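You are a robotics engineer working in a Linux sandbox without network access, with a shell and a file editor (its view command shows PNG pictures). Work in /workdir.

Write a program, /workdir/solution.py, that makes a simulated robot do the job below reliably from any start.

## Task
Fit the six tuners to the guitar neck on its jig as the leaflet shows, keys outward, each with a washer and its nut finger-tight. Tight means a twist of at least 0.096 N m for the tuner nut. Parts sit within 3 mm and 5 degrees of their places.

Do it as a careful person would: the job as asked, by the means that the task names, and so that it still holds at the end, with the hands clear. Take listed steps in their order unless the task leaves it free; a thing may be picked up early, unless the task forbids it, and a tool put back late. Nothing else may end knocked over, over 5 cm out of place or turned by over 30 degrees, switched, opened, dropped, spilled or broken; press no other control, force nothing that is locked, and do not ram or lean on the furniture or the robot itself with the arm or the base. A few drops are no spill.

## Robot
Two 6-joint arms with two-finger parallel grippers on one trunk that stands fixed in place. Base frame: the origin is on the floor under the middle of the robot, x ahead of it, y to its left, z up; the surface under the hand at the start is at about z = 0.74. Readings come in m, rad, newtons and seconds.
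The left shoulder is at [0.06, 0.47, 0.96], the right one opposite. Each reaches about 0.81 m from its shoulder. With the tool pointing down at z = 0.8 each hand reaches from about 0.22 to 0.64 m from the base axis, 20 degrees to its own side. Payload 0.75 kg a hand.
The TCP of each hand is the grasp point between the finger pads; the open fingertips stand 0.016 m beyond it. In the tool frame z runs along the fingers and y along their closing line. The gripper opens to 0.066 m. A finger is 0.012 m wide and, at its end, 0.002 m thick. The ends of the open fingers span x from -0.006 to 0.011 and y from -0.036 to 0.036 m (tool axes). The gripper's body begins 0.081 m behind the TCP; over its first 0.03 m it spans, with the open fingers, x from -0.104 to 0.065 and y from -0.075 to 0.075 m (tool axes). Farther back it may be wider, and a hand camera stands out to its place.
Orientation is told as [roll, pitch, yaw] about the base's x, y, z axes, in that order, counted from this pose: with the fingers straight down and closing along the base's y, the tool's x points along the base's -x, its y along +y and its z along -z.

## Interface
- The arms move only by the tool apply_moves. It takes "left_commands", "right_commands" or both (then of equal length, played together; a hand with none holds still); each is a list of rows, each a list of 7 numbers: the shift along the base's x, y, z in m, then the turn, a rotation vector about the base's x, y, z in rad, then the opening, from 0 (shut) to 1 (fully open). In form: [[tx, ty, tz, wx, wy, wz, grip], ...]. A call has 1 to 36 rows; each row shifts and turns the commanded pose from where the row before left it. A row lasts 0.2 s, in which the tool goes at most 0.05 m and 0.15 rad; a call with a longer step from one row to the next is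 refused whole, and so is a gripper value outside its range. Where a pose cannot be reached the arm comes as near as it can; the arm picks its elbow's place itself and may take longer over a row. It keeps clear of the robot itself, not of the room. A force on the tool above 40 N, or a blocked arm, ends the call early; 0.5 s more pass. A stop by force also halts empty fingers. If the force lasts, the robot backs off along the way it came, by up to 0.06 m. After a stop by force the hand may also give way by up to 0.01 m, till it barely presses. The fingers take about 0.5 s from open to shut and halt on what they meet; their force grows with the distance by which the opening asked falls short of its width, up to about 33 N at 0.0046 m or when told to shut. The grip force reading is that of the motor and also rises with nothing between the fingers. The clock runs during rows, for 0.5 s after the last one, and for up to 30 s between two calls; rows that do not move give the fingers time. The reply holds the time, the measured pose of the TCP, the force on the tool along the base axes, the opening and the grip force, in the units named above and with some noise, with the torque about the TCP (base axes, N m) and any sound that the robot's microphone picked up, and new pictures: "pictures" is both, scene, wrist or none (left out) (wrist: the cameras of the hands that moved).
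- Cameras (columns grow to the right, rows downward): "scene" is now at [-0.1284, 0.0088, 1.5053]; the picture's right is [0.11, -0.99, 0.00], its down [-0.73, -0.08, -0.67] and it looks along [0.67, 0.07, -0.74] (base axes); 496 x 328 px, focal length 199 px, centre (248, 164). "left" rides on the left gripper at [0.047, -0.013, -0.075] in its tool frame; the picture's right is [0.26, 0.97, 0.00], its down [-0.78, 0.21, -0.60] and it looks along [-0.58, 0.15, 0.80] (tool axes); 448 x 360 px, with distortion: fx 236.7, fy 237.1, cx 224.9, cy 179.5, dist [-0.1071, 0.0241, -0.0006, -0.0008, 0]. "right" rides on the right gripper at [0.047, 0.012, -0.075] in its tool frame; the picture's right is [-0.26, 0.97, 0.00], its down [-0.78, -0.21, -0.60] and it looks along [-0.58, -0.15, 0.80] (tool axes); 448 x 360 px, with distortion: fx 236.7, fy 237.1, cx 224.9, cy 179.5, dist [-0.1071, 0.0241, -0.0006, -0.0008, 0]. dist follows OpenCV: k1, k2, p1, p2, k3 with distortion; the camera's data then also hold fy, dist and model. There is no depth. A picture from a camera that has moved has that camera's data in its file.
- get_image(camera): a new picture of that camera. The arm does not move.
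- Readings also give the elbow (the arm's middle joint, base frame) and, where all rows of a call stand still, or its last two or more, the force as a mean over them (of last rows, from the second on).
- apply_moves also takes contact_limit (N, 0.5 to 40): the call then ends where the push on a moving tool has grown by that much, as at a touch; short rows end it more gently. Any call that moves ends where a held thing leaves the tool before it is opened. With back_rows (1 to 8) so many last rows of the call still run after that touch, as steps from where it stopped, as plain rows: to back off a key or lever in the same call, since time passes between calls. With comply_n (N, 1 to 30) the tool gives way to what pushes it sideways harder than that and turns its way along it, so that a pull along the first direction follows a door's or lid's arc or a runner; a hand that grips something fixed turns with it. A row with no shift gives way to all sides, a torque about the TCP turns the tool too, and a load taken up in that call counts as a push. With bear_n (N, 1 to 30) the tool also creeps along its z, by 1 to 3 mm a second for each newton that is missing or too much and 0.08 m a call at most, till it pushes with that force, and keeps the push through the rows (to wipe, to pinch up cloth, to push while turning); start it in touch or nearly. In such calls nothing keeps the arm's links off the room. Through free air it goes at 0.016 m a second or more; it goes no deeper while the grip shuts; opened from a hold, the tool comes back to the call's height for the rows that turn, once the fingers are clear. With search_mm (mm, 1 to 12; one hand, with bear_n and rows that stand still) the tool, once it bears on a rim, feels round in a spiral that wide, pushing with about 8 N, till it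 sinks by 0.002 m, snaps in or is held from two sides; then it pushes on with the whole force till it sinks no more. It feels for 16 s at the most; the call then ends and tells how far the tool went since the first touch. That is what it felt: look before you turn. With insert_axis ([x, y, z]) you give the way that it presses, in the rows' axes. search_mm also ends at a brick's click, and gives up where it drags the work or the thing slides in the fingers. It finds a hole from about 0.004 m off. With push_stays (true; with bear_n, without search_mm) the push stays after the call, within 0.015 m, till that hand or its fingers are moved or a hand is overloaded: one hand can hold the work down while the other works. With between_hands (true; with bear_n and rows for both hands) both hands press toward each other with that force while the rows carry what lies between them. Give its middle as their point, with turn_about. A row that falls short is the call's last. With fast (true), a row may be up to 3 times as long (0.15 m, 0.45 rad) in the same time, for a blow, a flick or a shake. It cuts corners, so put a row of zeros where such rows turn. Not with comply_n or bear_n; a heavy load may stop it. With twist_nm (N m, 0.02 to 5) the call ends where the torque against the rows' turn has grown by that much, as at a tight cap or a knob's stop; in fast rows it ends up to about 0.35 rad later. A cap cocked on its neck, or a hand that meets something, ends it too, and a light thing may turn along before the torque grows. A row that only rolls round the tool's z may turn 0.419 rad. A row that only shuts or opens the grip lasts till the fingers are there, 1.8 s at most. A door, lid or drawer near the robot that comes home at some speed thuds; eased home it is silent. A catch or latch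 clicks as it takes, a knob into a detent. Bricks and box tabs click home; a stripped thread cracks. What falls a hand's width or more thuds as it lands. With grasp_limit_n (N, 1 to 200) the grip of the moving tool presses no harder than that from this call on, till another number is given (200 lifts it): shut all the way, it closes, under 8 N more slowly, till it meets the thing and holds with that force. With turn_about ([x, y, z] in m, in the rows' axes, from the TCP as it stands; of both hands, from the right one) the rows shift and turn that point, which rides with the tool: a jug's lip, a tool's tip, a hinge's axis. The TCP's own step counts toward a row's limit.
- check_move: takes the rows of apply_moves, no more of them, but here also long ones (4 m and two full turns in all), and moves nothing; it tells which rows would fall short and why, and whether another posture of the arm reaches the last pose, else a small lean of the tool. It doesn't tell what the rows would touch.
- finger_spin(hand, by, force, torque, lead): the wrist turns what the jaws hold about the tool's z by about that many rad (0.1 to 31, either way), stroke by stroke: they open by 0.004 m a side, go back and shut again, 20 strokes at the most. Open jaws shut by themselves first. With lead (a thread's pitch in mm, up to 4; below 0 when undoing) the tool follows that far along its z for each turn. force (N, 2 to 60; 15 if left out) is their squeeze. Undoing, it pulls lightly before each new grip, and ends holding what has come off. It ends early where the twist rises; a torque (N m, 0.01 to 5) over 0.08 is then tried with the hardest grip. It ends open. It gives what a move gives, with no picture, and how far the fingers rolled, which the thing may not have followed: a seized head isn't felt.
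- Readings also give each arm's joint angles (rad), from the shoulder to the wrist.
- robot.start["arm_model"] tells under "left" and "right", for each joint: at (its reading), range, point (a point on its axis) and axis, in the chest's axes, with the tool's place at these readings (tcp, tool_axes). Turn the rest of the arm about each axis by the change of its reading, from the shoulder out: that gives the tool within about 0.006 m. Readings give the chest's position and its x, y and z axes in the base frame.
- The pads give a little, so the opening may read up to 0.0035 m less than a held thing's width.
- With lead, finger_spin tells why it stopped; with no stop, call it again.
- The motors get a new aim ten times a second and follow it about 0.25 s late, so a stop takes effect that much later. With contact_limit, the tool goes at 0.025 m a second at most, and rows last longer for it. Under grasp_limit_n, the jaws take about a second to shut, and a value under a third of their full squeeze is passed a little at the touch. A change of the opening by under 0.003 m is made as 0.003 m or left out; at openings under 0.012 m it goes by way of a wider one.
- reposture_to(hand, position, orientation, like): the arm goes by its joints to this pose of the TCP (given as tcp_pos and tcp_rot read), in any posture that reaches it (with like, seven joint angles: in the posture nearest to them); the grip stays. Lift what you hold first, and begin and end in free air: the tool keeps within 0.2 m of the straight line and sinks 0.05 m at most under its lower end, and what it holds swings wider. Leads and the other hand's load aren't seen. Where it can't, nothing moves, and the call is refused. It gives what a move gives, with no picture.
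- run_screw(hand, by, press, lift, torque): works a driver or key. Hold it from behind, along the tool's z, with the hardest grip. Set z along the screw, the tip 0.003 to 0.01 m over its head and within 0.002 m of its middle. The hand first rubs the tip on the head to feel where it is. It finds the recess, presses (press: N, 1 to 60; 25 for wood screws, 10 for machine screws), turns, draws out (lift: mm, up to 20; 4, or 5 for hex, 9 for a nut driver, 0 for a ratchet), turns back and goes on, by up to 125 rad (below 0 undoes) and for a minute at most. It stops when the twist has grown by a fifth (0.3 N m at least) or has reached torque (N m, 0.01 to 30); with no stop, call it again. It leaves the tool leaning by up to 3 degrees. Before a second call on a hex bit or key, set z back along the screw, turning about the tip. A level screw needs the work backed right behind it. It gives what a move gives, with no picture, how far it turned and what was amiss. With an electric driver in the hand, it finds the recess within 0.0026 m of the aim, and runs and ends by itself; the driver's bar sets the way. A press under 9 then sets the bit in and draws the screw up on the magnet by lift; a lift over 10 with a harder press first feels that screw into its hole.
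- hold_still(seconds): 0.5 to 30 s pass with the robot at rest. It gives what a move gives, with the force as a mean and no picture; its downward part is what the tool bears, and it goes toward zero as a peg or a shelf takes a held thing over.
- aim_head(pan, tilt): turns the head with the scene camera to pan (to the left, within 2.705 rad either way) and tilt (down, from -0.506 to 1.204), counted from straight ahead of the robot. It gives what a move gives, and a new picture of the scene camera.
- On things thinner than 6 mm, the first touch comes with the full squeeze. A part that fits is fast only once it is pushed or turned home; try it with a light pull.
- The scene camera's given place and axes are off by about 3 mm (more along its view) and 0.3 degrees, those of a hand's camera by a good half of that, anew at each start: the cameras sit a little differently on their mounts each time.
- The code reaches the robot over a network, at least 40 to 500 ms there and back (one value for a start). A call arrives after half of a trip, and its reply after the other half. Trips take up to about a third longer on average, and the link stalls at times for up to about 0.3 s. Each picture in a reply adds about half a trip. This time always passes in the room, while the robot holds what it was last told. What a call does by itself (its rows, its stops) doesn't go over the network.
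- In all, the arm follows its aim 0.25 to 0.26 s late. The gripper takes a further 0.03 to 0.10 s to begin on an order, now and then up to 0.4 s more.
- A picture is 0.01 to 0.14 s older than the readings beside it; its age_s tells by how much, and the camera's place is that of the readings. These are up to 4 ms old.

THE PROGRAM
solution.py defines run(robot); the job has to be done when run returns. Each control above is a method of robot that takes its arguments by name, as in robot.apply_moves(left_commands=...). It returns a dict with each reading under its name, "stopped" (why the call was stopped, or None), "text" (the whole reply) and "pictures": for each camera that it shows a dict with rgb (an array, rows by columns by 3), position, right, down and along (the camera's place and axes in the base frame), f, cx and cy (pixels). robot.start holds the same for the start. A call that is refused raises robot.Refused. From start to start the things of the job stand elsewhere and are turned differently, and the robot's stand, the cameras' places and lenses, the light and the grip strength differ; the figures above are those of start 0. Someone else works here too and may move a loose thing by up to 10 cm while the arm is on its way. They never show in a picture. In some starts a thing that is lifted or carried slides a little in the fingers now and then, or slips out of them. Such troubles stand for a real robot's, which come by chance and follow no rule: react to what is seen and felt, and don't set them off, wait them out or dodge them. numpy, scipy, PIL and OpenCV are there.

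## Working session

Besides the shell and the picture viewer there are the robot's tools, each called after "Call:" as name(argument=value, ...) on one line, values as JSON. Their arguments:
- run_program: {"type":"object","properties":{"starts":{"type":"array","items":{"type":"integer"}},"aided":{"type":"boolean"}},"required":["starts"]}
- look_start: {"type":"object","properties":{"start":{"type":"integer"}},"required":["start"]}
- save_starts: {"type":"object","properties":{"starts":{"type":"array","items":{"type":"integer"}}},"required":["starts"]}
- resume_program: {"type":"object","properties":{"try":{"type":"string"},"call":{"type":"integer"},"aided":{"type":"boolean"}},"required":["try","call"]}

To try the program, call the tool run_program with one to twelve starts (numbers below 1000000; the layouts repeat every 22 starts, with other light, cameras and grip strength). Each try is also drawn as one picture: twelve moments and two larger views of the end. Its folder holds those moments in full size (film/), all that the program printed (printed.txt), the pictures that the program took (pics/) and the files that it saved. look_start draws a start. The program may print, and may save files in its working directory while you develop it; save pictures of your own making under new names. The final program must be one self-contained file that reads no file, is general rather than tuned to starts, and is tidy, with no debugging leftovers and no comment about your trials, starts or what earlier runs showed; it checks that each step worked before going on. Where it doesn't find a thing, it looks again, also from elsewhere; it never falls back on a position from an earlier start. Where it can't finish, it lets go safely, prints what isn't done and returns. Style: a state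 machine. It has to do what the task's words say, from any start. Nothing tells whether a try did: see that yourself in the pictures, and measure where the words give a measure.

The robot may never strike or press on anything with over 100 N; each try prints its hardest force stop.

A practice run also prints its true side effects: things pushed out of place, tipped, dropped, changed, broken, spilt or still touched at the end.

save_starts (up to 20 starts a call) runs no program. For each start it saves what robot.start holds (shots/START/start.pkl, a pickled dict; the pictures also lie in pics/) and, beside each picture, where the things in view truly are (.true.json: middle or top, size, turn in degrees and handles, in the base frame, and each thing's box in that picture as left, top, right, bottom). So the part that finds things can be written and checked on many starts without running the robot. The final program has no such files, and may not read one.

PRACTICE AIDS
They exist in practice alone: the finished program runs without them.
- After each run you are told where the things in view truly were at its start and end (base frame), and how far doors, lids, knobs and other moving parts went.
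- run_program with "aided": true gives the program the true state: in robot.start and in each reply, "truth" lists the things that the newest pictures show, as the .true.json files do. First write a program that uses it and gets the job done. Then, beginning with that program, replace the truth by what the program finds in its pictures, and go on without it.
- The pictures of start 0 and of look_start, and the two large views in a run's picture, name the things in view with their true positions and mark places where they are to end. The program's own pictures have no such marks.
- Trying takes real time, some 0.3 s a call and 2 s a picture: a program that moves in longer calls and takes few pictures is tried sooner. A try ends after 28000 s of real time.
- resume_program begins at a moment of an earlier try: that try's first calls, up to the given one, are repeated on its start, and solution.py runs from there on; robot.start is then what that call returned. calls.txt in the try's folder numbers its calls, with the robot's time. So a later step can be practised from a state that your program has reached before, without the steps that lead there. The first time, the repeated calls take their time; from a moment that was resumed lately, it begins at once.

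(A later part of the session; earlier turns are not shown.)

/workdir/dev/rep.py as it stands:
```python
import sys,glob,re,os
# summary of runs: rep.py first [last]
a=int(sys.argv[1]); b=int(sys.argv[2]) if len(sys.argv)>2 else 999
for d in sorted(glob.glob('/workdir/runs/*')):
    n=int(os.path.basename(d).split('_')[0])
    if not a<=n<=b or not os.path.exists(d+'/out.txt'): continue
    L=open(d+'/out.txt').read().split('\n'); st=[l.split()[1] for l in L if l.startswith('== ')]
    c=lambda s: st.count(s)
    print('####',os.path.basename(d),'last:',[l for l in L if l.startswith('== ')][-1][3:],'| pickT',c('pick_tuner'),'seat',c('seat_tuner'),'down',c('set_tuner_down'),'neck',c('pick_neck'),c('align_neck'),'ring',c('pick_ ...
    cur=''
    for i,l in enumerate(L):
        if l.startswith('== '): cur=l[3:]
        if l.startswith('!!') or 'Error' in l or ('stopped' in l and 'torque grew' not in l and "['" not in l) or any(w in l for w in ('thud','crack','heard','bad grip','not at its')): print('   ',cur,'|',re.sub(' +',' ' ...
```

Call:
run_program(starts=[0,1,2,3,4,5,6,8,9,10,11,13], aided=true)

```text
start 0: the program ran to its end; ended at 997 s after 857 calls; force stops 2, the hardest at 41 N; side effects: none; picture: runs/043_start0/film.png
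truly, at the start (base frame, m): guitar neck middle [0.379, 0.163, 0.754], turned -88.0 degrees; tuner middle [0.489, -0.468, 0.762], turned -85.0 degrees; tuner middle [0.569, -0.462, 0.762], turned 33.0 degrees; fibre washer middle [0.616, -0.27, 0.761], turned -91.0 degrees; tuner middle [0.502, -0.208, 0.762], turned -17.0 degrees; fibre washer middle [0.65, -0.271, 0.761], turned -91.0 degrees; tuner middle [0.483, -0.285, 0.762], turned 69.0 degrees; fibre washer middle [0.581, -0.303, 0.761], turned -91.0 degrees; tuner middle [0.4, -0.276, 0.762], turned 143.0 degrees; fibre washer middle [0.615, -0.304, 0.761], turned -91.0 degrees; tuner middle [0.72, -0.256, 0.762], turned 58.0 degrees; fibre washer middle [0.649, -0.305, 0.761], turned -91.0 degrees; tuner nut middle [0.58, -0.337, 0.763], turned -91.0 degrees; tuner nut middle [0.614, -0.338, 0.763], turned -91.0 degrees; tuner nut middle [0.648, -0.339, 0.763], turned -91.0 degrees; tuner nut middle [0.579, -0.371, 0.763], turned -91.0 degrees
truly, at the end (base frame, m): guitar neck middle [0.379, 0.163, 0.754], turned -88.0 degrees; tuner middle [0.582, -0.085, 0.774], turned 90.0 degrees; tuner middle [0.582, -0.122, 0.774], turned 90.0 degrees; tuner middle [0.583, -0.046, 0.774], turned 90.0 degrees; tuner middle [0.504, -0.046, 0.774], turned -90.0 degrees; tuner middle [0.465, -0.106, 0.755], turned 11.0 degrees; tuner middle [0.485, -0.091, 0.774], turned -43.0 degrees; tuner nut middle [0.579, -0.371, 0.763], turned -91.0 degrees; tuner nut middle [0.613, -0.372, 0.763], turned -91.0 degrees; tuner nut middle [0.647, -0.373, 0.763], turned -91.0 degrees; peg board middle [0.614, -0.321, 0.752], turned -91.0 degrees

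start 1: the program ran to its end; ended at 2146 s after 1384 calls; force stops 0; side effects: none; picture: runs/043_start1/film.png
truly, at the start (base frame, m): guitar neck middle [0.348, 0.151, 0.754], turned -93.0 degrees; tuner middle [0.695, -0.251, 0.762], turned 125.0 degrees; fibre washer middle [0.533, -0.182, 0.761], turned -91.0 degrees; tuner middle [0.307, -0.289, 0.762], turned 9.0 degrees; fibre washer middle [0.567, -0.183, 0.761], turned -91.0 degrees; tuner middle [0.409, -0.438, 0.762], turned 70.0 degrees; fibre washer middle [0.601, -0.184, 0.761], turned -91.0 degrees; tuner middle [0.365, -0.317, 0.762], turned 168.0 degrees; fibre washer middle [0.532, -0.216, 0.761], turned -91.0 degrees; tuner middle [0.434, -0.366, 0.762], turned -119.0 degrees; fibre washer middle [0.566, -0.217, 0.761], turned -91.0 degrees; tuner middle [0.588, -0.389, 0.762], turned 11.0 degrees; fibre washer middle [0.6, -0.218, 0.761], turned -91.0 degrees; tuner nut middle [0.531, -0.25, 0.763], turned -91.0 degrees; tuner nut middle [0.565, -0.251, 0.763], turned -91.0 degrees; tuner nut middle [0.599, -0.252, 0.763], turned -91.0 degrees
truly, at the end (base frame, m): guitar neck middle [0.494, 0.197, 0.778], turned -90.0 degrees; tuner middle [0.454, -0.072, 0.774], turned -90.0 degrees; fibre washer middle [0.469, -0.034, 0.779], turned -108.0 degrees; tuner middle [0.454, 0.004, 0.774], turned -90.0 degrees; fibre washer middle [0.469, 0.004, 0.779], turned 8.0 degrees; tuner middle [0.454, -0.034, 0.774], turned -90.0 degrees; fibre washer middle [0.518, 0.004, 0.779], turned -8.0 degrees; tuner middle [0.532, 0.004, 0.774], turned 89.0 degrees; fibre washer middle [0.469, -0.072, 0.779], turned -94.0 degrees; tuner middle [0.532, -0.035, 0.774],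 turned 88.0 degrees; tuner middle [0.533, -0.072, 0.774], turned 90.0 degrees; fibre washer middle [0.518, -0.034, 0.779], turned -79.0 degrees; tuner nut middle [0.518, 0.004, 0.783], turned -46.0 degrees; peg board middle [0.561, -0.239, 0.752], turned -91.0 degrees

start 2: the program ran to its end; ended at 3648 s after 2417 calls; force stops 20, the hardest at 53 N; side effects: none; picture: runs/043_start2/film.png
truly, at the start (base frame, m): guitar neck middle [0.283, 0.322, 0.754], turned -92.0 degrees; tuner middle [0.403, -0.177, 0.762], turned 25.0 degrees; fibre washer middle [0.486, -0.033, 0.761], turned -91.0 degrees; tuner middle [0.564, -0.24, 0.762], turned -36.0 degrees; tuner middle [0.282, -0.197, 0.762], turned -92.0 degrees; tuner middle [0.386, -0.044, 0.762], turned -172.0 degrees; fibre washer middle [0.485, -0.067, 0.761], turned -91.0 degrees; tuner middle [0.301, -0.072, 0.762], turned -109.0 degrees; tuner middle [0.681, -0.141, 0.762], turned 30.0 degrees; tuner nut middle [0.485, -0.101, 0.763], turned -91.0 degrees; tuner nut middle [0.519, -0.135, 0.763], turned -91.0 degrees; tuner leaflet middle [0.648, 0.236, 0.873], turned -79.0 degrees
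truly, at the end (base frame, m): guitar neck middle [0.283, 0.322, 0.754], turned -92.0 degrees; tuner middle [0.429, 0.11, 0.764], turned 129.0 degrees; tuner middle [0.403, 0.154, 0.774], turned -90.0 degrees; tuner middle [0.483, 0.154, 0.774], turned 90.0 degrees; tuner middle [0.513, 0.218, 0.765], turned 108.0 degrees; tuner middle [0.371, 0.092, 0.769], turned -93.0 degrees; tuner middle [0.482, 0.116, 0.774], turned 90.0 degrees

start 3: the program ran to its end; ended at 1384 s after 948 calls; force stops 1, the hardest at 43 N; side effects: none; picture: runs/043_start3/film.png
truly, at the start (base frame, m): guitar neck middle [0.329, 0.247, 0.754], turned -87.0 degrees; tuner middle [0.5, -0.215, 0.762], turned -131.0 degrees; fibre washer middle [0.624, -0.213, 0.761], turned -119.0 degrees; tuner middle [0.37, -0.218, 0.762], turned -21.0 degrees; fibre washer middle [0.653, -0.229, 0.761], turned -119.0 degrees; tuner middle [0.341, -0.141, 0.762], turned 159.0 degrees; fibre washer middle [0.683, -0.246, 0.761], turned -119.0 degrees; tuner middle [0.393, -0.29, 0.762], turned -32.0 degrees; fibre washer middle [0.607, -0.243, 0.761], turned -119.0 degrees; tuner middle [0.483, -0.365, 0.762], turned -168.0 degrees; fibre washer middle [0.637, -0.259, 0.761], turned -119.0 degrees; tuner middle [0.422, -0.395, 0.762], turned -156.0 degrees; tuner nut middle [0.591, -0.272, 0.763], turned -119.0 degrees; tuner nut middle [0.62, -0.289, 0.763], turned -119.0 degrees; tuner nut middle [0.65, -0.305, 0.763], turned -119.0 degrees; tuner nut middle [0.574, -0.302, 0.763], turned -119.0 degrees
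truly, at the end (base frame, m): guitar neck middle [0.481, 0.302, 0.782], turned -93.0 degrees; tuner middle [0.454, -0.072, 0.774], turned -90.0 degrees; fibre washer middle [0.624, -0.213, 0.761], turned -119.0 degrees; fibre washer middle [0.653, -0.229, 0.761], turned -119.0 degrees; tuner middle [0.505, 0.004, 0.776], turned 90.0 degrees; tuner middle [0.454, -0.034, 0.774], turned -90.0 degrees; fibre washer middle [0.607, -0.243, 0.761], turned -119.0 degrees; tuner middle [0.532, -0.072, 0.774], turned 90.0 degrees; fibre washer middle [0.637, -0.259, 0.761], turned -119.0 degrees; tuner middle [0.532, -0.034, 0.774], turned 90.0 degrees; tuner nut middle [0.591, -0.272, 0.763], turned -119.0 degrees; tuner nut middle [0.62, -0.289, 0.763], turned -119.0 degrees; tuner nut middle [0.574, -0.302, 0.763], turned -119.0 degrees; tuner nut middle [0.604, -0.319, 0.763], turned -119.0 degrees

start 4: the program ran to its end; ended at 982 s after 680 calls; force stops 22, the hardest at 47 N; side effects: none; picture: runs/043_start4/film.png
truly, at the start (base frame, m): guitar neck middle [0.251, 0.173, 0.754], turned -85.0 degrees; tuner middle [0.455, -0.382, 0.762], turned 163.0 degrees; tuner middle [0.3, -0.424, 0.762], turned -160.0 degrees; fibre washer middle [0.583, -0.212, 0.761], turned -88.0 degrees; tuner middle [0.401, -0.322, 0.762], turned -20.0 degrees; fibre washer middle [0.617, -0.211, 0.761], turned -88.0 degrees; tuner middle [0.587, -0.394, 0.762], turned 135.0 degrees; fibre washer middle [0.55, -0.247, 0.761], turned -88.0 degrees; tuner middle [0.431, -0.228, 0.762], turned -70.0 degrees; fibre washer middle [0.584, -0.246, 0.761], turned -88.0 degrees; tuner middle [0.263, -0.235, 0.762], turned 71.0 degrees; fibre washer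 middle [0.617, -0.245, 0.761], turned -88.0 degrees; tuner nut middle [0.55, -0.281, 0.763], turned -88.0 degrees; tuner nut middle [0.584, -0.28, 0.763], turned -88.0 degrees; tuner nut middle [0.618, -0.279, 0.763], turned -88.0 degrees; tuner nut middle [0.551, -0.315, 0.763], turned -88.0 degrees
truly, at the end (base frame, m): guitar neck middle [0.251, 0.173, 0.754], turned -85.0 degrees; tuner middle [0.483, -0.084, 0.774], turned 90.0 degrees; fibre washer middle [0.549, -0.213, 0.761], turned -88.0 degrees; tuner middle [0.482, -0.122, 0.774], turned 91.0 degrees; fibre washer middle [0.583, -0.212, 0.761], turned -88.0 degrees; tuner middle [0.404, -0.046, 0.774], turned -90.0 degrees; fibre washer middle [0.617, -0.211, 0.761], turned -88.0 degrees; tuner middle [0.447, -0.06, 0.778], turned -1.0 degrees; tuner middle [0.483, -0.046, 0.774], turned 90.0 degrees; fibre washer middle [0.584, -0.246, 0.761], turned -88.0 degrees; tuner middle [0.404, -0.084, 0.774], turned -91.0 degrees; tuner nut middle [0.55, -0.281, 0.763], turned -88.0 degrees; tail block middle [0.408, 0.845, 0.76], turned 0.0 degrees; peg board middle [0.584, -0.263, 0.752], turned -88.0 degrees

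start 5: the program ran to its end; ended at 4746 s after 2875 calls; force stops 41, the hardest at 51 N; side effects: none; picture: runs/043_start5/film.png
truly, at the start (base frame, m): guitar neck middle [0.292, 0.199, 0.754], turned -93.0 degrees; tuner middle [0.687, -0.204, 0.762], turned 50.0 degrees; fibre washer middle [0.483, -0.224, 0.761], turned -98.0 degrees; tuner middle [0.566, -0.026, 0.762], turned 162.0 degrees; fibre washer middle [0.517, -0.229, 0.761], turned -98.0 degrees; tuner middle [0.478, -0.448, 0.762], turned -65.0 degrees; fibre washer middle [0.55, -0.234, 0.761], turned -98.0 degrees; tuner middle [0.416, -0.462, 0.762], turned 158.0 degrees; fibre washer middle [0.478, -0.258, 0.761], turned -98.0 degrees; tuner middle [0.266, -0.191, 0.762], turned -96.0 degrees; fibre washer middle [0.512, -0.263, 0.761], turned -98.0 degrees; tuner middle [0.266, -0.324, 0.762], turned 155.0 degrees; fibre washer middle [0.546, -0.268, 0.761], turned -98.0 degrees; tuner nut middle [0.473, -0.292, 0.763], turned -98.0 degrees; tuner nut middle [0.507, -0.296, 0.763], turned -98.0 degrees; tuner nut middle [0.541, -0.301, 0.763], turned -98.0 degrees
truly, at the end (base frame, m): guitar neck middle [0.292, 0.199, 0.754], turned -93.0 degrees; tuner middle [0.482, -0.085, 0.775], turned 90.0 degrees; tuner middle [0.607, 0.011, 0.762], turned -162.0 degrees; tuner middle [0.475, -0.044, 0.776], turned 111.0 degrees; tuner middle [0.547, -0.129, 0.751], turned 18.0 degrees; tuner middle [0.432, -0.083, 0.778], turned -173.0 degrees; tuner middle [0.404, -0.046, 0.774], turned -90.0 degrees; tail block middle [0.408, 0.845, 0.76], turned 0.0 degrees; peg board middle [0.578, -0.286, 0.752], turned -119.0 degrees; short brace middle [0.358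, 0.888, 0.745], turned 0.0 degrees

start 6: the program ran to its end; ended at 530 s after 333 calls; force stops 0; side effects: none; picture: runs/043_start6/film.png
truly, at the start (base frame, m): guitar neck middle [0.235, 0.383, 0.754], turned -90.0 degrees; fibre washer middle [0.455, -0.08, 0.761], turned -88.0 degrees; tuner middle [0.277, 0.006, 0.762], turned -173.0 degrees; fibre washer middle [0.489, -0.079, 0.761], turned -88.0 degrees; tuner middle [0.23, -0.174, 0.762], turned -79.0 degrees; fibre washer middle [0.523, -0.078, 0.761], turned -88.0 degrees; tuner middle [0.216, -0.278, 0.762], turned -74.0 degrees; fibre washer middle [0.456, -0.114, 0.761], turned -88.0 degrees; tuner middle [0.227, -0.095, 0.762], turned -86.0 degrees; fibre washer middle [0.49, -0.113, 0.761], turned -88.0 degrees; tuner middle [0.603, -0.084, 0.762], turned -3.0 degrees; fibre washer middle [0.524, -0.112, 0.761], turned -88.0 degrees; tuner nut middle [0.457, -0.148, 0.763], turned -88.0 degrees; tuner nut middle [0.491, -0.147, 0.763], turned -88.0 degrees; tuner nut middle [0.525, -0.145, 0.763], turned -88.0 degrees; tuner nut middle [0.459, -0.182, 0.763], turned -88.0 degrees
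truly, at the end (base frame, m): guitar neck middle [0.392, 0.347, 0.778], turned -90.0 degrees; tuner middle [0.432, 0.154, 0.774], turned 90.0 degrees; fibre washer middle [0.455, -0.08, 0.761], turned -88.0 degrees; tuner middle [0.354, 0.154, 0.774], turned -90.0 degrees; fibre washer middle [0.489, -0.079, 0.761], turned -88.0 degrees; tuner middle [0.354, 0.116, 0.774], turned -89.0 degrees; fibre washer middle [0.523, -0.078, 0.761], turned -88.0 degrees; tuner middle [0.432, 0.078, 0.774], turned 89.0 degrees; fibre washer middle [0.456, -0.114, 0.761], turned -88.0 degrees; tuner middle [0.432, 0.116, 0.774], turned 90.0 degrees; fibre washer middle [0.49, -0.113, 0.761], turned -88.0 degrees; tuner middle [0.354, 0.078, 0.774], turned -89.0 degrees; fibre washer middle [0.524, -0.112, 0.761], turned -88.0 degrees; tuner nut middle [0.457, -0.148, 0.763], turned -88.0 degrees; tuner nut middle [0.491, -0.147, 0.763], turned -88.0 degrees; tuner nut middle [0.525, -0.145, 0.763], turned -88.0 degrees

start 8: the program did not end by itself; ended at 31927 s after 14578 calls; force stops 0; side effects: none; picture: runs/043_start8/film.png
truly, at the start (base frame, m): guitar neck middle [0.299, 0.324, 0.754], turned -96.0 degrees; tuner middle [0.348, -0.123, 0.762], turned 106.0 degrees; fibre washer middle [0.465, -0.078, 0.761], turned -103.0 degrees; tuner middle [0.584, -0.285, 0.762], turned 88.0 degrees; fibre washer middle [0.498, -0.086, 0.761], turned -103.0 degrees; tuner middle [0.695, -0.068, 0.762], turned 129.0 degrees; fibre washer middle [0.531, -0.093, 0.761], turned -103.0 degrees; tuner middle [0.695, -0.192, 0.762], turned -46.0 degrees; fibre washer middle [0.457, -0.111, 0.761], turned -103.0 degrees; tuner middle [0.498,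 -0.271, 0.762], turned 42.0 degrees; fibre washer middle [0.49, -0.119, 0.761], turned -103.0 degrees; tuner middle [0.572, -0.009, 0.762], turned 30.0 degrees; fibre washer middle [0.523, -0.127, 0.761], turned -103.0 degrees; tuner nut middle [0.449, -0.144, 0.763], turned -103.0 degrees; tuner nut middle [0.482, -0.152, 0.763], turned -103.0 degrees; tuner nut middle [0.515, -0.16, 0.763], turned -103.0 degrees
truly, at the end (base frame, m): guitar neck middle [0.299, 0.324, 0.754], turned -96.0 degrees; tuner middle [0.482, 0.104, 0.774], turned 90.0 degrees; fibre washer middle [0.465, -0.078, 0.761], turned -103.0 degrees; tuner middle [0.482, 0.066, 0.774], turned 90.0 degrees; tuner middle [0.695, -0.068, 0.762], turned 129.0 degrees; fibre washer middle [0.531, -0.093, 0.761], turned -103.0 degrees; tuner middle [0.482, 0.028, 0.774], turned 90.0 degrees; tuner middle [0.404, 0.104, 0.774], turned -90.0 degrees; fibre washer middle [0.49, -0.119, 0.761], turned -103.0 degrees; tuner middle [0.403, 0.066, 0.774], turned -90.0 degrees; fibre washer middle [0.523, -0.127, 0.761], turned -103.0 degrees; tuner nut middle [0.482, -0.152, 0.763], turned -103.0 degrees; tuner nut middle [0.515, -0.16, 0.763], turned -103.0 degrees; tuner nut middle [0.441, -0.177, 0.763], turned -103.0 degrees; tuner nut middle [0.474, -0.185, 0.763], turned -103.0 degrees; tuner nut middle [0.508, -0.193, 0.763], turned -103.0 degrees

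start 9: the program ran to its end; ended at 1141 s after 1072 calls; force stops 202, the hardest at 66 N; side effects: none; picture: runs/043_start9/film.png
truly, at the start (base frame, m): guitar neck middle [0.304, 0.206, 0.754], turned -92.0 degrees; tuner middle [0.328, -0.352, 0.762], turned -112.0 degrees; fibre washer middle [0.543, -0.282, 0.761], turned -101.0 degrees; tuner middle [0.604, -0.479, 0.762], turned -106.0 degrees; fibre washer middle [0.577, -0.288, 0.761], turned -101.0 degrees; tuner middle [0.293, -0.224, 0.762], turned -79.0 degrees; fibre washer middle [0.61, -0.295, 0.761], turned -101.0 degrees; tuner middle [0.564, 0.029, 0.762], turned 19.0 degrees; fibre washer middle [0.537, -0.315, 0.761], turned -101.0 degrees; tuner middle [0.587, -0.088, 0.762], turned 60.0 degrees; fibre washer middle [0.57, -0.321, 0.761], turned -101.0 degrees; tuner middle [0.395, -0.41, 0.762], turned -143.0 degrees; fibre washer middle [0.604, -0.328, 0.761], turned -101.0 degrees; tuner nut middle [0.53, -0.348, 0.763], turned -101.0 degrees; tuner nut middle [0.564, -0.355, 0.763], turned -101.0 degrees; tuner nut middle [0.597, -0.361, 0.763], turned -101.0 degrees
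truly, at the end (base frame, m): guitar neck middle [0.304, 0.206, 0.754], turned -92.0 degrees; tuner middle [0.558, -0.147, 0.762], turned -170.0 degrees; tuner middle [0.543, -0.252, 0.757], turned -110.0 degrees; tuner middle [0.429, -0.033, 0.778], turned -10.0 degrees; tuner middle [0.564, 0.029, 0.762], turned 19.0 degrees; tuner middle [0.483, -0.087, 0.773], turned 79.0 degrees; tuner middle [0.494, 0.0, 0.763], turned -99.0 degrees; peg board middle [0.567, -0.338, 0.752], turned -101.0 degrees; tail block middle [0.408, 0.845, 0.76], turned 0.0 degrees; short brace middle [0.358, 0.888, 0.745], turned 0.0 degrees

start 10: the program ran to its end; ended at 1467 s after 1372 calls; force stops 27, the hardest at 49 N; side effects: none; picture: runs/043_start10/film.png
truly, at the start (base frame, m): guitar neck middle [0.227, 0.4, 0.754], turned -87.0 degrees; tuner middle [0.496, 0.077, 0.762], turned -12.0 degrees; fibre washer middle [0.501, -0.086, 0.761], turned -63.0 degrees; tuner middle [0.246, -0.141, 0.762], turned 138.0 degrees; fibre washer middle [0.531, -0.071, 0.761], turned -63.0 degrees; tuner middle [0.354, -0.146, 0.762], turned -164.0 degrees; fibre washer middle [0.562, -0.056, 0.761], turned -63.0 degrees; tuner middle [0.354, -0.214, 0.762], turned 136.0 degrees; fibre washer middle [0.516, -0.117, 0.761], turned -63.0 degrees; tuner middle [0.242, -0.216, 0.762], turned -148.0 degrees; fibre washer middle [0.546, -0.102, 0.761], turned -63.0 degrees; tuner middle [0.39, -0.052, 0.762], turned -136.0 degrees; fibre washer middle [0.577, -0.086, 0.761], turned -63.0 degrees; tuner nut middle [0.531, -0.147, 0.763], turned -63.0 degrees; tuner nut middle [0.562, -0.132, 0.763], turned -63.0 degrees; tuner nut middle [0.592, -0.117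, 0.763], turned -63.0 degrees
truly, at the end (base frame, m): guitar neck middle [0.227, 0.4, 0.754], turned -87.0 degrees; tuner middle [0.393, 0.158, 0.778], turned 179.0 degrees; tuner middle [0.432, 0.116, 0.774], turned 90.0 degrees; tuner middle [0.393, 0.056, 0.778], turned -133.0 degrees; tuner middle [0.353, 0.154, 0.774], turned -90.0 degrees; tuner middle [0.404, 0.083, 0.764], turned 159.0 degrees; fibre washer middle [0.546, -0.102, 0.761], turned -63.0 degrees; tuner middle [0.433, 0.154, 0.774], turned 91.0 degrees; tuner nut middle [0.531, -0.147, 0.763], turned -63.0 degrees; tuner nut middle [0.547, -0.178, 0.763], turned -63.0 degrees; tuner nut middle [0.607, -0.147, 0.763], turned -63.0 degrees; tuner leaflet middle [0.658, 0.325, 0.873], turned -98.0 degrees

start 11: the program did not end by itself; ended at 8791 s after 12364 calls; force stops 615, the hardest at 64 N; side effects: nk neck is still touched; picture: runs/043_start11/film.png
truly, at the start (base frame, m): guitar neck middle [0.245, 0.094, 0.754], turned -98.0 degrees; tuner middle [0.335, -0.425, 0.762], turned 178.0 degrees; fibre washer middle [0.429, -0.201, 0.761], turned -90.0 degrees; tuner middle [0.551, -0.128, 0.762], turned -134.0 degrees; fibre washer middle [0.463, -0.201, 0.761], turned -90.0 degrees; tuner middle [0.363, -0.215, 0.762], turned 15.0 degrees; fibre washer middle [0.497, -0.201, 0.761], turned -90.0 degrees; tuner middle [0.673, -0.192, 0.762], turned -118.0 degrees; fibre washer middle [0.429, -0.235, 0.761], turned -90.0 degrees; tuner middle [0.565, -0.288, 0.762], turned 39.0 degrees; fibre washer middle [0.463, -0.235, 0.761], turned -90.0 degrees; tuner middle [0.322, -0.356, 0.762], turned -79.0 degrees; fibre washer middle [0.497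, -0.235, 0.761], turned -90.0 degrees; tuner nut middle [0.429, -0.269, 0.763], turned -90.0 degrees; tuner nut middle [0.463, -0.269, 0.763], turned -90.0 degrees; tuner nut middle [0.497, -0.269, 0.763], turned -90.0 degrees
truly, at the end (base frame, m): guitar neck middle [0.39, 0.199, 0.824], turned -90.0 degrees; tuner middle [0.489, 0.008, 0.762], turned 93.0 degrees; fibre washer middle [0.429, -0.201, 0.761], turned -90.0 degrees; tuner middle [0.313, -0.035, 0.767], turned -91.0 degrees; fibre washer middle [0.463, -0.201, 0.761], turned -90.0 degrees; tuner middle [0.314, -0.001, 0.767], turned -91.0 degrees; fibre washer middle [0.497, -0.201, 0.761], turned -90.0 degrees; tuner middle [0.312, -0.075, 0.767], turned -91.0 degrees; fibre washer middle [0.429, -0.235, 0.761], turned -90.0 degrees; tuner middle [0.502, -0.028, 0.762], turned 75.0 degrees; fibre washer middle [0.463, -0.235, 0.761], turned -90.0 degrees; tuner middle [0.515, -0.067, 0.762], turned 97.0 degrees; peg board middle [0.463, -0.252, 0.752], turned -90.0 degrees; tuner leaflet middle [0.684, 0.149, 0.873], turned -84.0 degrees

start 13: the program ran to its end; ended at 1337 s after 1129 calls; force stops 92, the hardest at 61 N; side effects: none; picture: runs/043_start13/film.png
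truly, at the start (base frame, m): guitar neck middle [0.374, 0.273, 0.754], turned -89.0 degrees; tuner middle [0.448, -0.324, 0.762], turned 145.0 degrees; fibre washer middle [0.543, -0.132, 0.761], turned -106.0 degrees; tuner middle [0.356, -0.085, 0.762], turned 128.0 degrees; fibre washer middle [0.576, -0.141, 0.761], turned -106.0 degrees; tuner middle [0.381, -0.15, 0.762], turned 68.0 degrees; fibre washer middle [0.609, -0.151, 0.761], turned -106.0 degrees; tuner middle [0.45, 0.142, 0.762], turned 178.0 degrees; fibre washer middle [0.534, -0.165, 0.761], turned -106.0 degrees; tuner middle [0.627, 0.165, 0.762], turned -152.0 degrees; fibre washer middle [0.566, -0.174, 0.761], turned -106.0 degrees; tuner middle [0.653, -0.324, 0.762], turned -23.0 degrees; fibre washer middle [0.599, -0.184, 0.761], turned -106.0 degrees; tuner nut middle [0.524, -0.197, 0.763], turned -106.0 degrees; tuner nut middle [0.557, -0.207, 0.763], turned -106.0 degrees; tuner nut middle [0.59, -0.216, 0.763], turned -106.0 degrees
truly, at the end (base frame, m): guitar neck middle [0.374, 0.273, 0.754], turned -89.0 degrees; tuner middle [0.58, 0.103, 0.774], turned 53.0 degrees; tuner middle [0.583, 0.064, 0.763], turned -120.0 degrees; tuner middle [0.637, 0.163, 0.748], turned -94.0 degrees; tuner middle [0.636, 0.179, 0.762], turned -158.0 degrees; tuner middle [0.653, -0.324, 0.762], turned -23.0 degrees; peg board middle [0.562, -0.19, 0.752], turned -106.0 degrees; tuner leaflet middle [0.829, 0.068, 0.873], turned -78.0 degrees
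```

```bash
cd /workdir/dev; python3 rep.py 43
```

```text
#### 043_start0 last: finish [855] | pickT 7 seat 8 down 1 neck 0 0 ring 0 chkW 0 plans 0 chkN 0 strokes 0
    seat_tuner [147] | !! TROUBLE Trouble a tuner does not go into its pocket [278]
    seat_tuner [292] |  [297] apply_moves stopped: stopped in row 2 (right hand): the force on the tool passed its limit at 41 N (the readings are from after the stop); the commande
    seat_tuner [292] |  [308] apply_moves stopped: stopped in row 1 (right hand): the force on the tool passed its limit at 40 N (the readings are from after the stop); the commande
    seat_tuner [292] |  [318] apply_moves stopped: stopped in row 1 (right hand): the arm was blocked; the commanded pose is now the measured one
    seat_tuner [292] |  [327] apply_moves stopped: stopped in row 1 (right hand): the arm was blocked; the commanded pose is now the measured one
    seat_tuner [292] |  [335] apply_moves stopped: stopped in row 1 (right hand): the arm was blocked; the commanded pose is now the measured one
    seat_tuner [292] |  [343] apply_moves stopped: stopped in row 1 (right hand): the arm was blocked; the commanded pose is now the measured one
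    seat_tuner [292] |  [350] apply_moves stopped: stopped in row 1 (right hand): the arm was blocked; the commanded pose is now the measured one
    seat_tuner [655] | !! TROUBLE Trouble a tuner does not go into its pocket [753]
    search_tuners [757] | !! TROUBLE Trouble no more tuners were found [802]
    search_tuners [806] | !! TROUBLE Trouble no more tuners were found [851]
#### 043_start1 last: finish [1382] | pickT 7 seat 6 down 0 neck 1 1 ring 8 chkW 6 plans 5 chkN 22 strokes 96
    pick_tuner [183] | tuner not at its place
    turn_nut [812] |  [813] apply_moves stopped: stopped in row 4 (left hand): the held thing left the tool; the commanded pose is now the measured one
    turn_nut [812] | !! TROUBLE Lost a part slipped out of the fingers [813]
    turn_nut [827] |  [828] apply_moves stopped: stopped in row 4 (left hand): the held thing left the tool; the commanded pose is now the measured one
    turn_nut [827] | !! TROUBLE Lost a part slipped out of the fingers [828]
    turn_nut [1320] |  [1321] apply_moves stopped: stopped in row 4 (right hand): the held thing left the tool; the commanded pose is now the measured one
    turn_nut [1320] | !! TROUBLE Lost a part slipped out of the fingers [1321]
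    turn_nut [1377] |  [1378] apply_moves stopped: stopped in row 3 (right hand): the held thing left the tool; the commanded pose is now the measured one
    turn_nut [1377] | !! TROUBLE Lost a part slipped out of the fingers [1378]
#### 043_start10 last: finish [1370] | pickT 7 seat 17 down 0 neck 0 0 ring 0 chkW 0 plans 0 chkN 0 strokes 0
    seat_tuner [52] | !! TROUBLE Trouble a tuner does not go into its pocket [124]
    seat_tuner [138] |  [142] apply_moves stopped: stopped in row 2 (left hand): the force on the tool passed its limit at 49 N (the readings are from after the stop); the commanded
    seat_tuner [138] |  [152] apply_moves stopped: stopped in row 1 (left hand): the force on the tool passed its limit at 40 N (the readings are from after the stop); the commanded
    seat_tuner [138] |  [158] apply_moves stopped: stopped in row 1 (left hand): the force on the tool passed its limit at 46 N (the readings are from after the stop); the commanded
    seat_tuner [138] |  [163] apply_moves stopped: stopped in row 1 (left hand): the force on the tool passed its limit at 49 N (the readings are from after the stop); the commanded
    seat_tuner [138] |  [172] apply_moves stopped: stopped in row 1 (left hand): the force on the tool passed its limit at 40 N (the readings are from after the stop); the commanded
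    seat_tuner [138] |  [175] apply_moves stopped: stopped in row 1 (left hand): the force on the tool passed its limit at 40 N (the readings are from after the stop); the commanded
    seat_tuner [138] |  [178] apply_moves stopped: stopped in row 1 (left hand): the force on the tool passed its limit at 40 N (the readings are from after the stop); the commanded
    seat_tuner [138] |  [182] apply_moves stopped: stopped in row 1 (left hand): the force on the tool passed its limit at 40 N (the readings are from after the stop); the commanded
    seat_tuner [138] |  [196] apply_moves stopped: stopped in row 3 (left hand): the force on the tool passed its limit at 40 N (the readings are from after the stop); the commanded
    seat_tuner [355] | !! TROUBLE Trouble a tuner does not go into its pocket [577]
    seat_tuner [593] |  [613] apply_moves stopped: stopped in row 1 (right hand): the force on the tool passed its limit at 40 N (the readings are from after the stop); the commande
    seat_tuner [593] |  [634] apply_moves stopped: stopped in row 1 (right hand): the force on the tool passed its limit at 40 N (the readings are from after the stop); the commande
    seat_tuner [593] |  [658] apply_moves stopped: stopped in row 1 (right hand): the force on the tool passed its limit at 40 N (the readings are from after the stop); the commande
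    seat_tuner [593] |  [682] apply_moves stopped: stopped in row 1 (right hand): the force on the tool passed its limit at 41 N (the readings are from after the stop); the commande
    seat_tuner [593] |  [708] apply_moves stopped: stopped in row 2 (right hand): the force on the tool passed its limit at 40 N (the readings are from after the stop); the commande
    seat_tuner [593] |  [711] apply_moves stopped: stopped in row 1 (right hand): the force on the tool passed its limit at 40 N (the readings are from after the stop); the commande
    seat_tuner [777] |  [778] apply_moves stopped: stopped in row 10 (right hand): the force on the tool passed its limit at 40 N (the readings are from after the stop); the command
    seat_tuner [812] |  [826] apply_moves stopped: stopped in row 1 (right hand): the force on the tool passed its limit at 40 N (the readings are from after the stop); the commande
    seat_tuner [812] |  [836] apply_moves stopped: stopped in row 1 (right hand): the arm was blocked (hand on something outside); the commanded pose is now the measured one
    seat_tuner [812] |  [840] apply_moves stopped: stopped in row 1 (right hand): the force on the tool passed its limit at 40 N (the readings are from after the stop); the commande
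    seat_tuner [812] |  [842] apply_moves stopped: stopped in row 1 (right hand): the force on the tool passed its limit at 46 N (the readings are from after the stop); the commande
    seat_tuner [812] |  [844] apply_moves stopped: stopped in row 1 (right hand): the force on the tool passed its limit at 41 N (the readings are from after the stop); the commande
    seat_tuner [812] |  [846] apply_moves stopped: stopped in row 1 (right hand): the force on the tool passed its limit at 42 N (the readings are from after the stop); the commande
    seat_tuner [812] |  [847] apply_moves stopped: stopped in row 1 (right hand): the force on the tool passed its limit at 40 N (the readings are from after the stop); the commande
    seat_tuner [812] |  [849] apply_moves stopped: stopped in row 1 (right hand): the force on the tool passed its limit at 40 N (the readings are from after the stop); the commande
    seat_tuner [812] |  [850] apply_moves stopped: stopped in row 1 (right hand): the force on the tool passed its limit at 40 N (the readings are from after the stop); the commande
    seat_tuner [812] |  [852] apply_moves stopped: stopped in row 1 (right hand): the force on the tool passed its limit at 40 N (the readings are from after the stop); the commande
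    seat_tuner [812] |  [853] apply_moves stopped: stopped in row 1 (right hand): the force on the tool passed its limit at 47 N (the readings are from after the stop); the commande
    seat_tuner [812] |  [854] apply_moves stopped: stopped in row 1 (right hand): the force on the tool passed its limit at 44 N (the readings are from after the stop); the commande
    seat_tuner [1221] | !! TROUBLE Lost a part slipped out of the fingers [1222]
    pick_tuner [1226] | tuner not at its place
    search_tuners [1321] | !! TROUBLE Trouble no more tuners were found [1366]
#### 043_start11 last: carry_neck [12359] | pickT 6 seat 8 down 0 neck 100 215 ring 0 chkW 0 plans 0 chkN 0 strokes 0
    align_neck [542] |  [565] apply_moves stopped: stopped in row 1 (left hand): the force on the tool passed its limit at 46 N (the readings are from after the stop); the commanded
    lower_neck [568] |  [577] apply_moves stopped: stopped in row 1 (left hand): the force on the tool passed its limit at 45 N (the readings are from after the stop); the commanded
    align_neck [597] |  [613] apply_moves stopped: stopped in row 1 (left hand): the force on the tool passed its limit at 50 N (the readings are from after the stop); the commanded
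    align_neck [597] |  [615] apply_moves stopped: stopped in row 1 (left hand): the force on the tool passed its limit at 45 N (the readings are from after the stop); the commanded
    align_neck [597] |  [617] apply_moves stopped: stopped in row 1 (left hand): the force on the tool passed its limit at 51 N (the readings are from after the stop); the commanded
    align_neck [597] |  [618] apply_moves stopped: stopped in row 1 (left hand): the force on the tool passed its limit at 47 N (the readings are from after the stop); the commanded
    align_neck [597] |  [619] apply_moves stopped: stopped in row 1 (left hand): the force on the tool passed its limit at 40 N (the readings are from after the stop); the commanded
    align_neck [597] |  [620] apply_moves stopped: stopped in row 1 (left hand): the force on the tool passed its limit at 47 N (the readings are from after the stop); the commanded
    align_neck [597] |  [621] apply_moves stopped: stopped in row 1 (left hand): the force on the tool passed its limit at 57 N (the readings are from after the stop); the commanded
    align_neck [597] |  [622] apply_moves stopped: stopped in row 1 (left hand): the force on the tool passed its limit at 46 N (the readings are from after the stop); the commanded
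    align_neck [597] |  [623] apply_moves stopped: stopped in row 1 (left hand): the force on the tool passed its limit at 47 N (the readings are from after the stop); the commanded
    align_neck [597] |  [624] apply_moves stopped: stopped in row 1 (left hand): the force on the tool passed its limit at 61 N (the readings are from after the stop); the commanded
    lower_neck [625] |  [644] apply_moves stopped: stopped in row 1 (left hand): the force on the tool passed its limit at 48 N (the readings are from after the stop); the commanded
    align_neck [766] |  [791] apply_moves stopped: stopped in row 1 (left hand): the force on the tool passed its limit at 44 N (the readings are from after the stop); the commanded
    lower_neck [794] |  [805] apply_moves stopped: stopped in row 1 (left hand): the force on the tool passed its limit at 45 N (the readings are from after the stop); the commanded
    align_neck [877] |  [905] apply_moves stopped: stopped in row 1 (left hand): the force on the tool passed its limit at 46 N (the readings are from after the stop); the commanded
    align_neck [877] |  [908] apply_moves stopped: stopped in row 1 (left hand): the force on the tool passed its limit at 40 N (the readings are from after the stop); the commanded
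    lower_neck [909] |  [930] apply_moves stopped: stopped in row 1 (left hand): the force on the tool passed its limit at 44 N (the readings are from after the stop); the commanded
    align_neck [938] |  [973] apply_moves stopped: stopped in row 1 (left hand): the force on the tool passed its limit at 57 N (the readings are from after the stop); the commanded
    align_neck [938] |  [975] apply_moves stopped: stopped in row 1 (left hand): the force on the tool passed its limit at 53 N (the readings are from after the stop); the commanded
    align_neck [938] |  [977] apply_moves stopped: stopped in row 1 (left hand): the force on the tool passed its limit at 50 N (the readings are from after the stop); the commanded
    align_neck [938] |  [978] apply_moves stopped: stopped in row 1 (left hand): the force on the tool passed its limit at 48 N (the readings are from after the stop); the commanded
    align_neck [938] |  [979] apply_moves stopped: stopped in row 1 (left hand): the force on the tool passed its limit at 51 N (the readings are from after the stop); the commanded
    align_neck [938] |  [980] apply_moves stopped: stopped in row 1 (left hand): the force on the tool passed its limit at 40 N (the readings are from after the stop); the commanded
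    align_neck [938] |  [981] apply_moves stopped: stopped in row 1 (left hand): the force on the tool passed its limit at 47 N (the readings are from after the stop); the commanded
    align_neck [938] |  [982] apply_moves stopped: stopped in row 1 (left hand): the force on the tool passed its limit at 51 N (the readings are from after the stop); the commanded
    align_neck [938] |  [983] apply_moves stopped: stopped in row 1 (left hand): the force on the tool passed its limit at 45 N (the readings are from after the stop); the commanded
    align_neck [938] |  [984] apply_moves stopped: stopped in row 1 (left hand): the force on the tool passed its limit at 48 N (the readings are from after the stop); the commanded
    align_neck [938] |  [985] apply_moves stopped: stopped in row 1 (left hand): the force on the tool passed its limit at 64 N (the readings are from after the stop); the commanded
    lower_neck [986] |  [1011] apply_moves stopped: stopped in row 1 (left hand): the force on the tool passed its limit at 45 N (the readings are from after the stop); the commanded
    align_neck [1015] |  [1050] apply_moves stopped: stopped in row 1 (left hand): the force on the tool passed its limit at 50 N (the readings are from after the stop); the commanded
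    align_neck [1015] |  [1052] apply_moves stopped: stopped in row 1 (left hand): the force on the tool passed its limit at 40 N (the readings are from after the stop); the commanded
    align_neck [1015] |  [1054] apply_moves stopped: stopped in row 1 (left hand): the force on the tool passed its limit at 48 N (the readings are from after the stop); the commanded
    align_neck [1015] |  [1055] apply_moves stopped: stopped in row 1 (left hand): the force on the tool passed its limit at 47 N (the readings are from after the stop); the commanded
    align_neck [1015] |  [1056] apply_moves stopped: stopped in row 1 (left hand): the force on the tool passed its limit at 40 N (the readings are from after the stop); the commanded
    align_neck [1015] |  [1057] apply_moves stopped: stopped in row 1 (left hand): the force on the tool passed its limit at 47 N (the readings are from after the stop); the commanded
    align_neck [1015] |  [1058] apply_moves stopped: stopped in row 1 (left hand): the force on the tool passed its limit at 55 N (the readings are from after the stop); the commanded
< truncated lines 96-2511 >
...   seat_tuner [517] |  [651] apply_moves stopped: stopped in row 1 (right hand): the force on the tool passed its limit at 44 N (the readings are from after the stop); the commande
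    seat_tuner [517] |  [652] apply_moves stopped: stopped in row 1 (right hand): the force on the tool passed its limit at 44 N (the readings are from after the stop); the commande
    seat_tuner [517] |  [653] apply_moves stopped: stopped in row 1 (right hand): the force on the tool passed its limit at 40 N (the readings are from after the stop); the commande
    seat_tuner [517] |  [654] apply_moves stopped: stopped in row 1 (right hand): the force on the tool passed its limit at 45 N (the readings are from after the stop); the commande
    seat_tuner [517] |  [655] apply_moves stopped: stopped in row 1 (right hand): the force on the tool passed its limit at 40 N (the readings are from after the stop); the commande
    seat_tuner [517] |  [656] apply_moves stopped: stopped in row 1 (right hand): the force on the tool passed its limit at 40 N (the readings are from after the stop); the commande
    seat_tuner [517] |  [657] apply_moves stopped: stopped in row 1 (right hand): the force on the tool passed its limit at 40 N (the readings are from after the stop); the commande
    seat_tuner [517] |  [658] apply_moves stopped: stopped in row 1 (right hand): the force on the tool passed its limit at 40 N (the readings are from after the stop); the commande
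    seat_tuner [517] |  [659] apply_moves stopped: stopped in row 1 (right hand): the force on the tool passed its limit at 40 N (the readings are from after the stop); the commande
    seat_tuner [517] |  [660] apply_moves stopped: stopped in row 1 (right hand): the force on the tool passed its limit at 40 N (the readings are from after the stop); the commande
    seat_tuner [517] |  [675] apply_moves stopped: stopped in row 1 (right hand): the force on the tool passed its limit at 50 N (the readings are from after the stop); the commande
    seat_tuner [517] |  [682] apply_moves stopped: stopped in row 1 (right hand): the force on the tool passed its limit at 40 N (the readings are from after the stop); the commande
    seat_tuner [517] |  [687] apply_moves stopped: stopped in row 1 (right hand): the force on the tool passed its limit at 40 N (the readings are from after the stop); the commande
    seat_tuner [517] |  [689] apply_moves stopped: stopped in row 1 (right hand): the force on the tool passed its limit at 60 N (the readings are from after the stop); the commande
    seat_tuner [517] |  [690] apply_moves stopped: stopped in row 1 (right hand): the force on the tool passed its limit at 47 N (the readings are from after the stop); the commande
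    seat_tuner [517] |  [691] apply_moves stopped: stopped in row 1 (right hand): the force on the tool passed its limit at 48 N (the readings are from after the stop); the commande
    seat_tuner [517] |  [692] apply_moves stopped: stopped in row 1 (right hand): the force on the tool passed its limit at 57 N (the readings are from after the stop); the commande
    seat_tuner [517] |  [693] apply_moves stopped: stopped in row 1 (right hand): the force on the tool passed its limit at 46 N (the readings are from after the stop); the commande
    seat_tuner [517] |  [694] apply_moves stopped: stopped in row 1 (right hand): the force on the tool passed its limit at 49 N (the readings are from after the stop); the commande
    seat_tuner [517] |  [695] apply_moves stopped: stopped in row 1 (right hand): the force on the tool passed its limit at 45 N (the readings are from after the stop); the commande
    seat_tuner [517] |  [696] apply_moves stopped: stopped in row 1 (right hand): the force on the tool passed its limit at 40 N (the readings are from after the stop); the commande
    seat_tuner [517] |  [697] apply_moves stopped: stopped in row 1 (right hand): the force on the tool passed its limit at 43 N (the readings are from after the stop); the commande
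    seat_tuner [517] |  [698] apply_moves stopped: stopped in row 1 (right hand): the force on the tool passed its limit at 47 N (the readings are from after the stop); the commande
    seat_tuner [517] |  [699] apply_moves stopped: stopped in row 1 (right hand): the force on the tool passed its limit at 47 N (the readings are from after the stop); the commande
    seat_tuner [517] |  [700] apply_moves stopped: stopped in row 1 (right hand): the force on the tool passed its limit at 40 N (the readings are from after the stop); the commande
    seat_tuner [517] |  [701] apply_moves stopped: stopped in row 1 (right hand): the force on the tool passed its limit at 40 N (the readings are from after the stop); the commande
    seat_tuner [517] |  [702] apply_moves stopped: stopped in row 1 (right hand): the force on the tool passed its limit at 40 N (the readings are from after the stop); the commande
    seat_tuner [517] |  [703] apply_moves stopped: stopped in row 1 (right hand): the force on the tool passed its limit at 40 N (the readings are from after the stop); the commande
    seat_tuner [517] |  [704] apply_moves stopped: stopped in row 1 (right hand): the force on the tool passed its limit at 40 N (the readings are from after the stop); the commande
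    seat_tuner [517] |  [705] apply_moves stopped: stopped in row 1 (right hand): the force on the tool passed its limit at 46 N (the readings are from after the stop); the commande
    seat_tuner [517] |  [706] apply_moves stopped: stopped in row 1 (right hand): the force on the tool passed its limit at 46 N (the readings are from after the stop); the commande
    seat_tuner [517] |  [707] apply_moves stopped: stopped in row 1 (right hand): the force on the tool passed its limit at 40 N (the readings are from after the stop); the commande
    seat_tuner [517] |  [708] apply_moves stopped: stopped in row 1 (right hand): the force on the tool passed its limit at 40 N (the readings are from after the stop); the commande
    seat_tuner [517] |  [709] apply_moves stopped: stopped in row 1 (right hand): the force on the tool passed its limit at 48 N (the readings are from after the stop); the commande
    seat_tuner [517] |  [710] apply_moves stopped: stopped in row 1 (right hand): the force on the tool passed its limit at 46 N (the readings are from after the stop); the commande
    seat_tuner [517] |  [725] apply_moves stopped: stopped in row 1 (right hand): the force on the tool passed its limit at 52 N (the readings are from after the stop); the commande
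    seat_tuner [517] |  [732] apply_moves stopped: stopped in row 1 (right hand): the force on the tool passed its limit at 41 N (the readings are from after the stop); the commande
    seat_tuner [517] |  [737] apply_moves stopped: stopped in row 1 (right hand): the force on the tool passed its limit at 40 N (the readings are from after the stop); the commande
    seat_tuner [517] |  [739] apply_moves stopped: stopped in row 1 (right hand): the force on the tool passed its limit at 48 N (the readings are from after the stop); the commande
    seat_tuner [517] |  [740] apply_moves stopped: stopped in row 1 (right hand): the force on the tool passed its limit at 48 N (the readings are from after the stop); the commande
    seat_tuner [517] |  [741] apply_moves stopped: stopped in row 1 (right hand): the force on the tool passed its limit at 48 N (the readings are from after the stop); the commande
    seat_tuner [517] |  [742] apply_moves stopped: stopped in row 1 (right hand): the force on the tool passed its limit at 61 N (the readings are from after the stop); the commande
    seat_tuner [517] |  [743] apply_moves stopped: stopped in row 1 (right hand): the force on the tool passed its limit at 50 N (the readings are from after the stop); the commande
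    seat_tuner [517] |  [744] apply_moves stopped: stopped in row 1 (right hand): the force on the tool passed its limit at 46 N (the readings are from after the stop); the commande
    seat_tuner [517] |  [745] apply_moves stopped: stopped in row 1 (right hand): the force on the tool passed its limit at 47 N (the readings are from after the stop); the commande
    seat_tuner [517] |  [746] apply_moves stopped: stopped in row 1 (right hand): the force on the tool passed its limit at 46 N (the readings are from after the stop); the commande
    seat_tuner [517] |  [747] apply_moves stopped: stopped in row 1 (right hand): the force on the tool passed its limit at 40 N (the readings are from after the stop); the commande
    seat_tuner [517] |  [748] apply_moves stopped: stopped in row 1 (right hand): the force on the tool passed its limit at 40 N (the readings are from after the stop); the commande
    seat_tuner [517] |  [749] apply_moves stopped: stopped in row 1 (right hand): the force on the tool passed its limit at 46 N (the readings are from after the stop); the commande
    seat_tuner [517] |  [750] apply_moves stopped: stopped in row 1 (right hand): the force on the tool passed its limit at 40 N (the readings are from after the stop); the commande
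    seat_tuner [517] |  [751] apply_moves stopped: stopped in row 1 (right hand): the force on the tool passed its limit at 40 N (the readings are from after the stop); the commande
    seat_tuner [517] |  [752] apply_moves stopped: stopped in row 1 (right hand): the force on the tool passed its limit at 40 N (the readings are from after the stop); the commande
    seat_tuner [517] |  [753] apply_moves stopped: stopped in row 1 (right hand): the force on the tool passed its limit at 40 N (the readings are from after the stop); the commande
    seat_tuner [517] |  [754] apply_moves stopped: stopped in row 1 (right hand): the force on the tool passed its limit at 47 N (the readings are from after the stop); the commande
    seat_tuner [517] |  [755] apply_moves stopped: stopped in row 1 (right hand): the force on the tool passed its limit at 42 N (the readings are from after the stop); the commande
    seat_tuner [517] |  [756] apply_moves stopped: stopped in row 1 (right hand): the force on the tool passed its limit at 42 N (the readings are from after the stop); the commande
    seat_tuner [517] |  [757] apply_moves stopped: stopped in row 1 (right hand): the force on the tool passed its limit at 46 N (the readings are from after the stop); the commande
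    seat_tuner [517] |  [758] apply_moves stopped: stopped in row 1 (right hand): the force on the tool passed its limit at 40 N (the readings are from after the stop); the commande
    seat_tuner [517] |  [759] apply_moves stopped: stopped in row 1 (right hand): the force on the tool passed its limit at 46 N (the readings are from after the stop); the commande
    seat_tuner [517] |  [760] apply_moves stopped: stopped in row 1 (right hand): the force on the tool passed its limit at 58 N (the readings are from after the stop); the commande
    seat_tuner [517] | !! TROUBLE Trouble a tuner does not go into its pocket [765]
    pick_tuner [769] | tuner not at its place
    seat_tuner [828] |  [835] apply_moves stopped: stopped in row 1 (right hand): the force on the tool passed its limit at 40 N (the readings are from after the stop); the commande
    seat_tuner [828] |  [840] apply_moves stopped: stopped in row 1 (right hand): the force on the tool passed its limit at 46 N (the readings are from after the stop); the commande
    seat_tuner [828] |  [844] apply_moves stopped: stopped in row 1 (right hand): the force on the tool passed its limit at 46 N (the readings are from after the stop); the commande
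    seat_tuner [828] |  [848] apply_moves stopped: stopped in row 1 (right hand): the force on the tool passed its limit at 40 N (the readings are from after the stop); the commande
    seat_tuner [828] |  [855] apply_moves stopped: stopped in row 1 (right hand): the force on the tool passed its limit at 40 N (the readings are from after the stop); the commande
    seat_tuner [828] |  [867] apply_moves stopped: stopped in row 1 (right hand): the force on the tool passed its limit at 40 N (the readings are from after the stop); the commande
    seat_tuner [828] |  [887] apply_moves stopped: stopped in row 1 (right hand): the force on the tool passed its limit at 40 N (the readings are from after the stop); the commande
    seat_tuner [828] |  [892] apply_moves stopped: stopped in row 1 (right hand): the force on the tool passed its limit at 43 N (the readings are from after the stop); the commande
    seat_tuner [828] |  [896] apply_moves stopped: stopped in row 1 (right hand): the force on the tool passed its limit at 45 N (the readings are from after the stop); the commande
    seat_tuner [828] |  [900] apply_moves stopped: stopped in row 1 (right hand): the force on the tool passed its limit at 46 N (the readings are from after the stop); the commande
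    seat_tuner [828] |  [904] apply_moves stopped: stopped in row 1 (right hand): the force on the tool passed its limit at 40 N (the readings are from after the stop); the commande
    seat_tuner [828] |  [908] apply_moves stopped: stopped in row 1 (right hand): the force on the tool passed its limit at 43 N (the readings are from after the stop); the commande
    seat_tuner [828] |  [915] apply_moves stopped: stopped in row 1 (right hand): the force on the tool passed its limit at 40 N (the readings are from after the stop); the commande
    seat_tuner [828] |  [927] apply_moves stopped: stopped in row 1 (right hand): the force on the tool passed its limit at 40 N (the readings are from after the stop); the commande
    seat_tuner [828] |  [943] apply_moves stopped: stopped in row 1 (right hand): the force on the tool passed its limit at 52 N (the readings are from after the stop); the commande
    seat_tuner [828] |  [947] apply_moves stopped: stopped in row 1 (right hand): the force on the tool passed its limit at 47 N (the readings are from after the stop); the commande
    seat_tuner [828] |  [951] apply_moves stopped: stopped in row 1 (right hand): the force on the tool passed its limit at 46 N (the readings are from after the stop); the commande
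    seat_tuner [828] |  [955] apply_moves stopped: stopped in row 1 (right hand): the force on the tool passed its limit at 40 N (the readings are from after the stop); the commande
    seat_tuner [828] |  [959] apply_moves stopped: stopped in row 1 (right hand): the force on the tool passed its limit at 40 N (the readings are from after the stop); the commande
    seat_tuner [828] |  [969] apply_moves stopped: stopped in row 1 (right hand): the force on the tool passed its limit at 40 N (the readings are from after the stop); the commande
    seat_tuner [1065] |  [1066] apply_moves stopped: stopped in row 5 (right hand): the held thing left the tool; the commanded pose is now the measured one
    seat_tuner [1065] | !! TROUBLE Lost a part slipped out of the fingers [1066]
```

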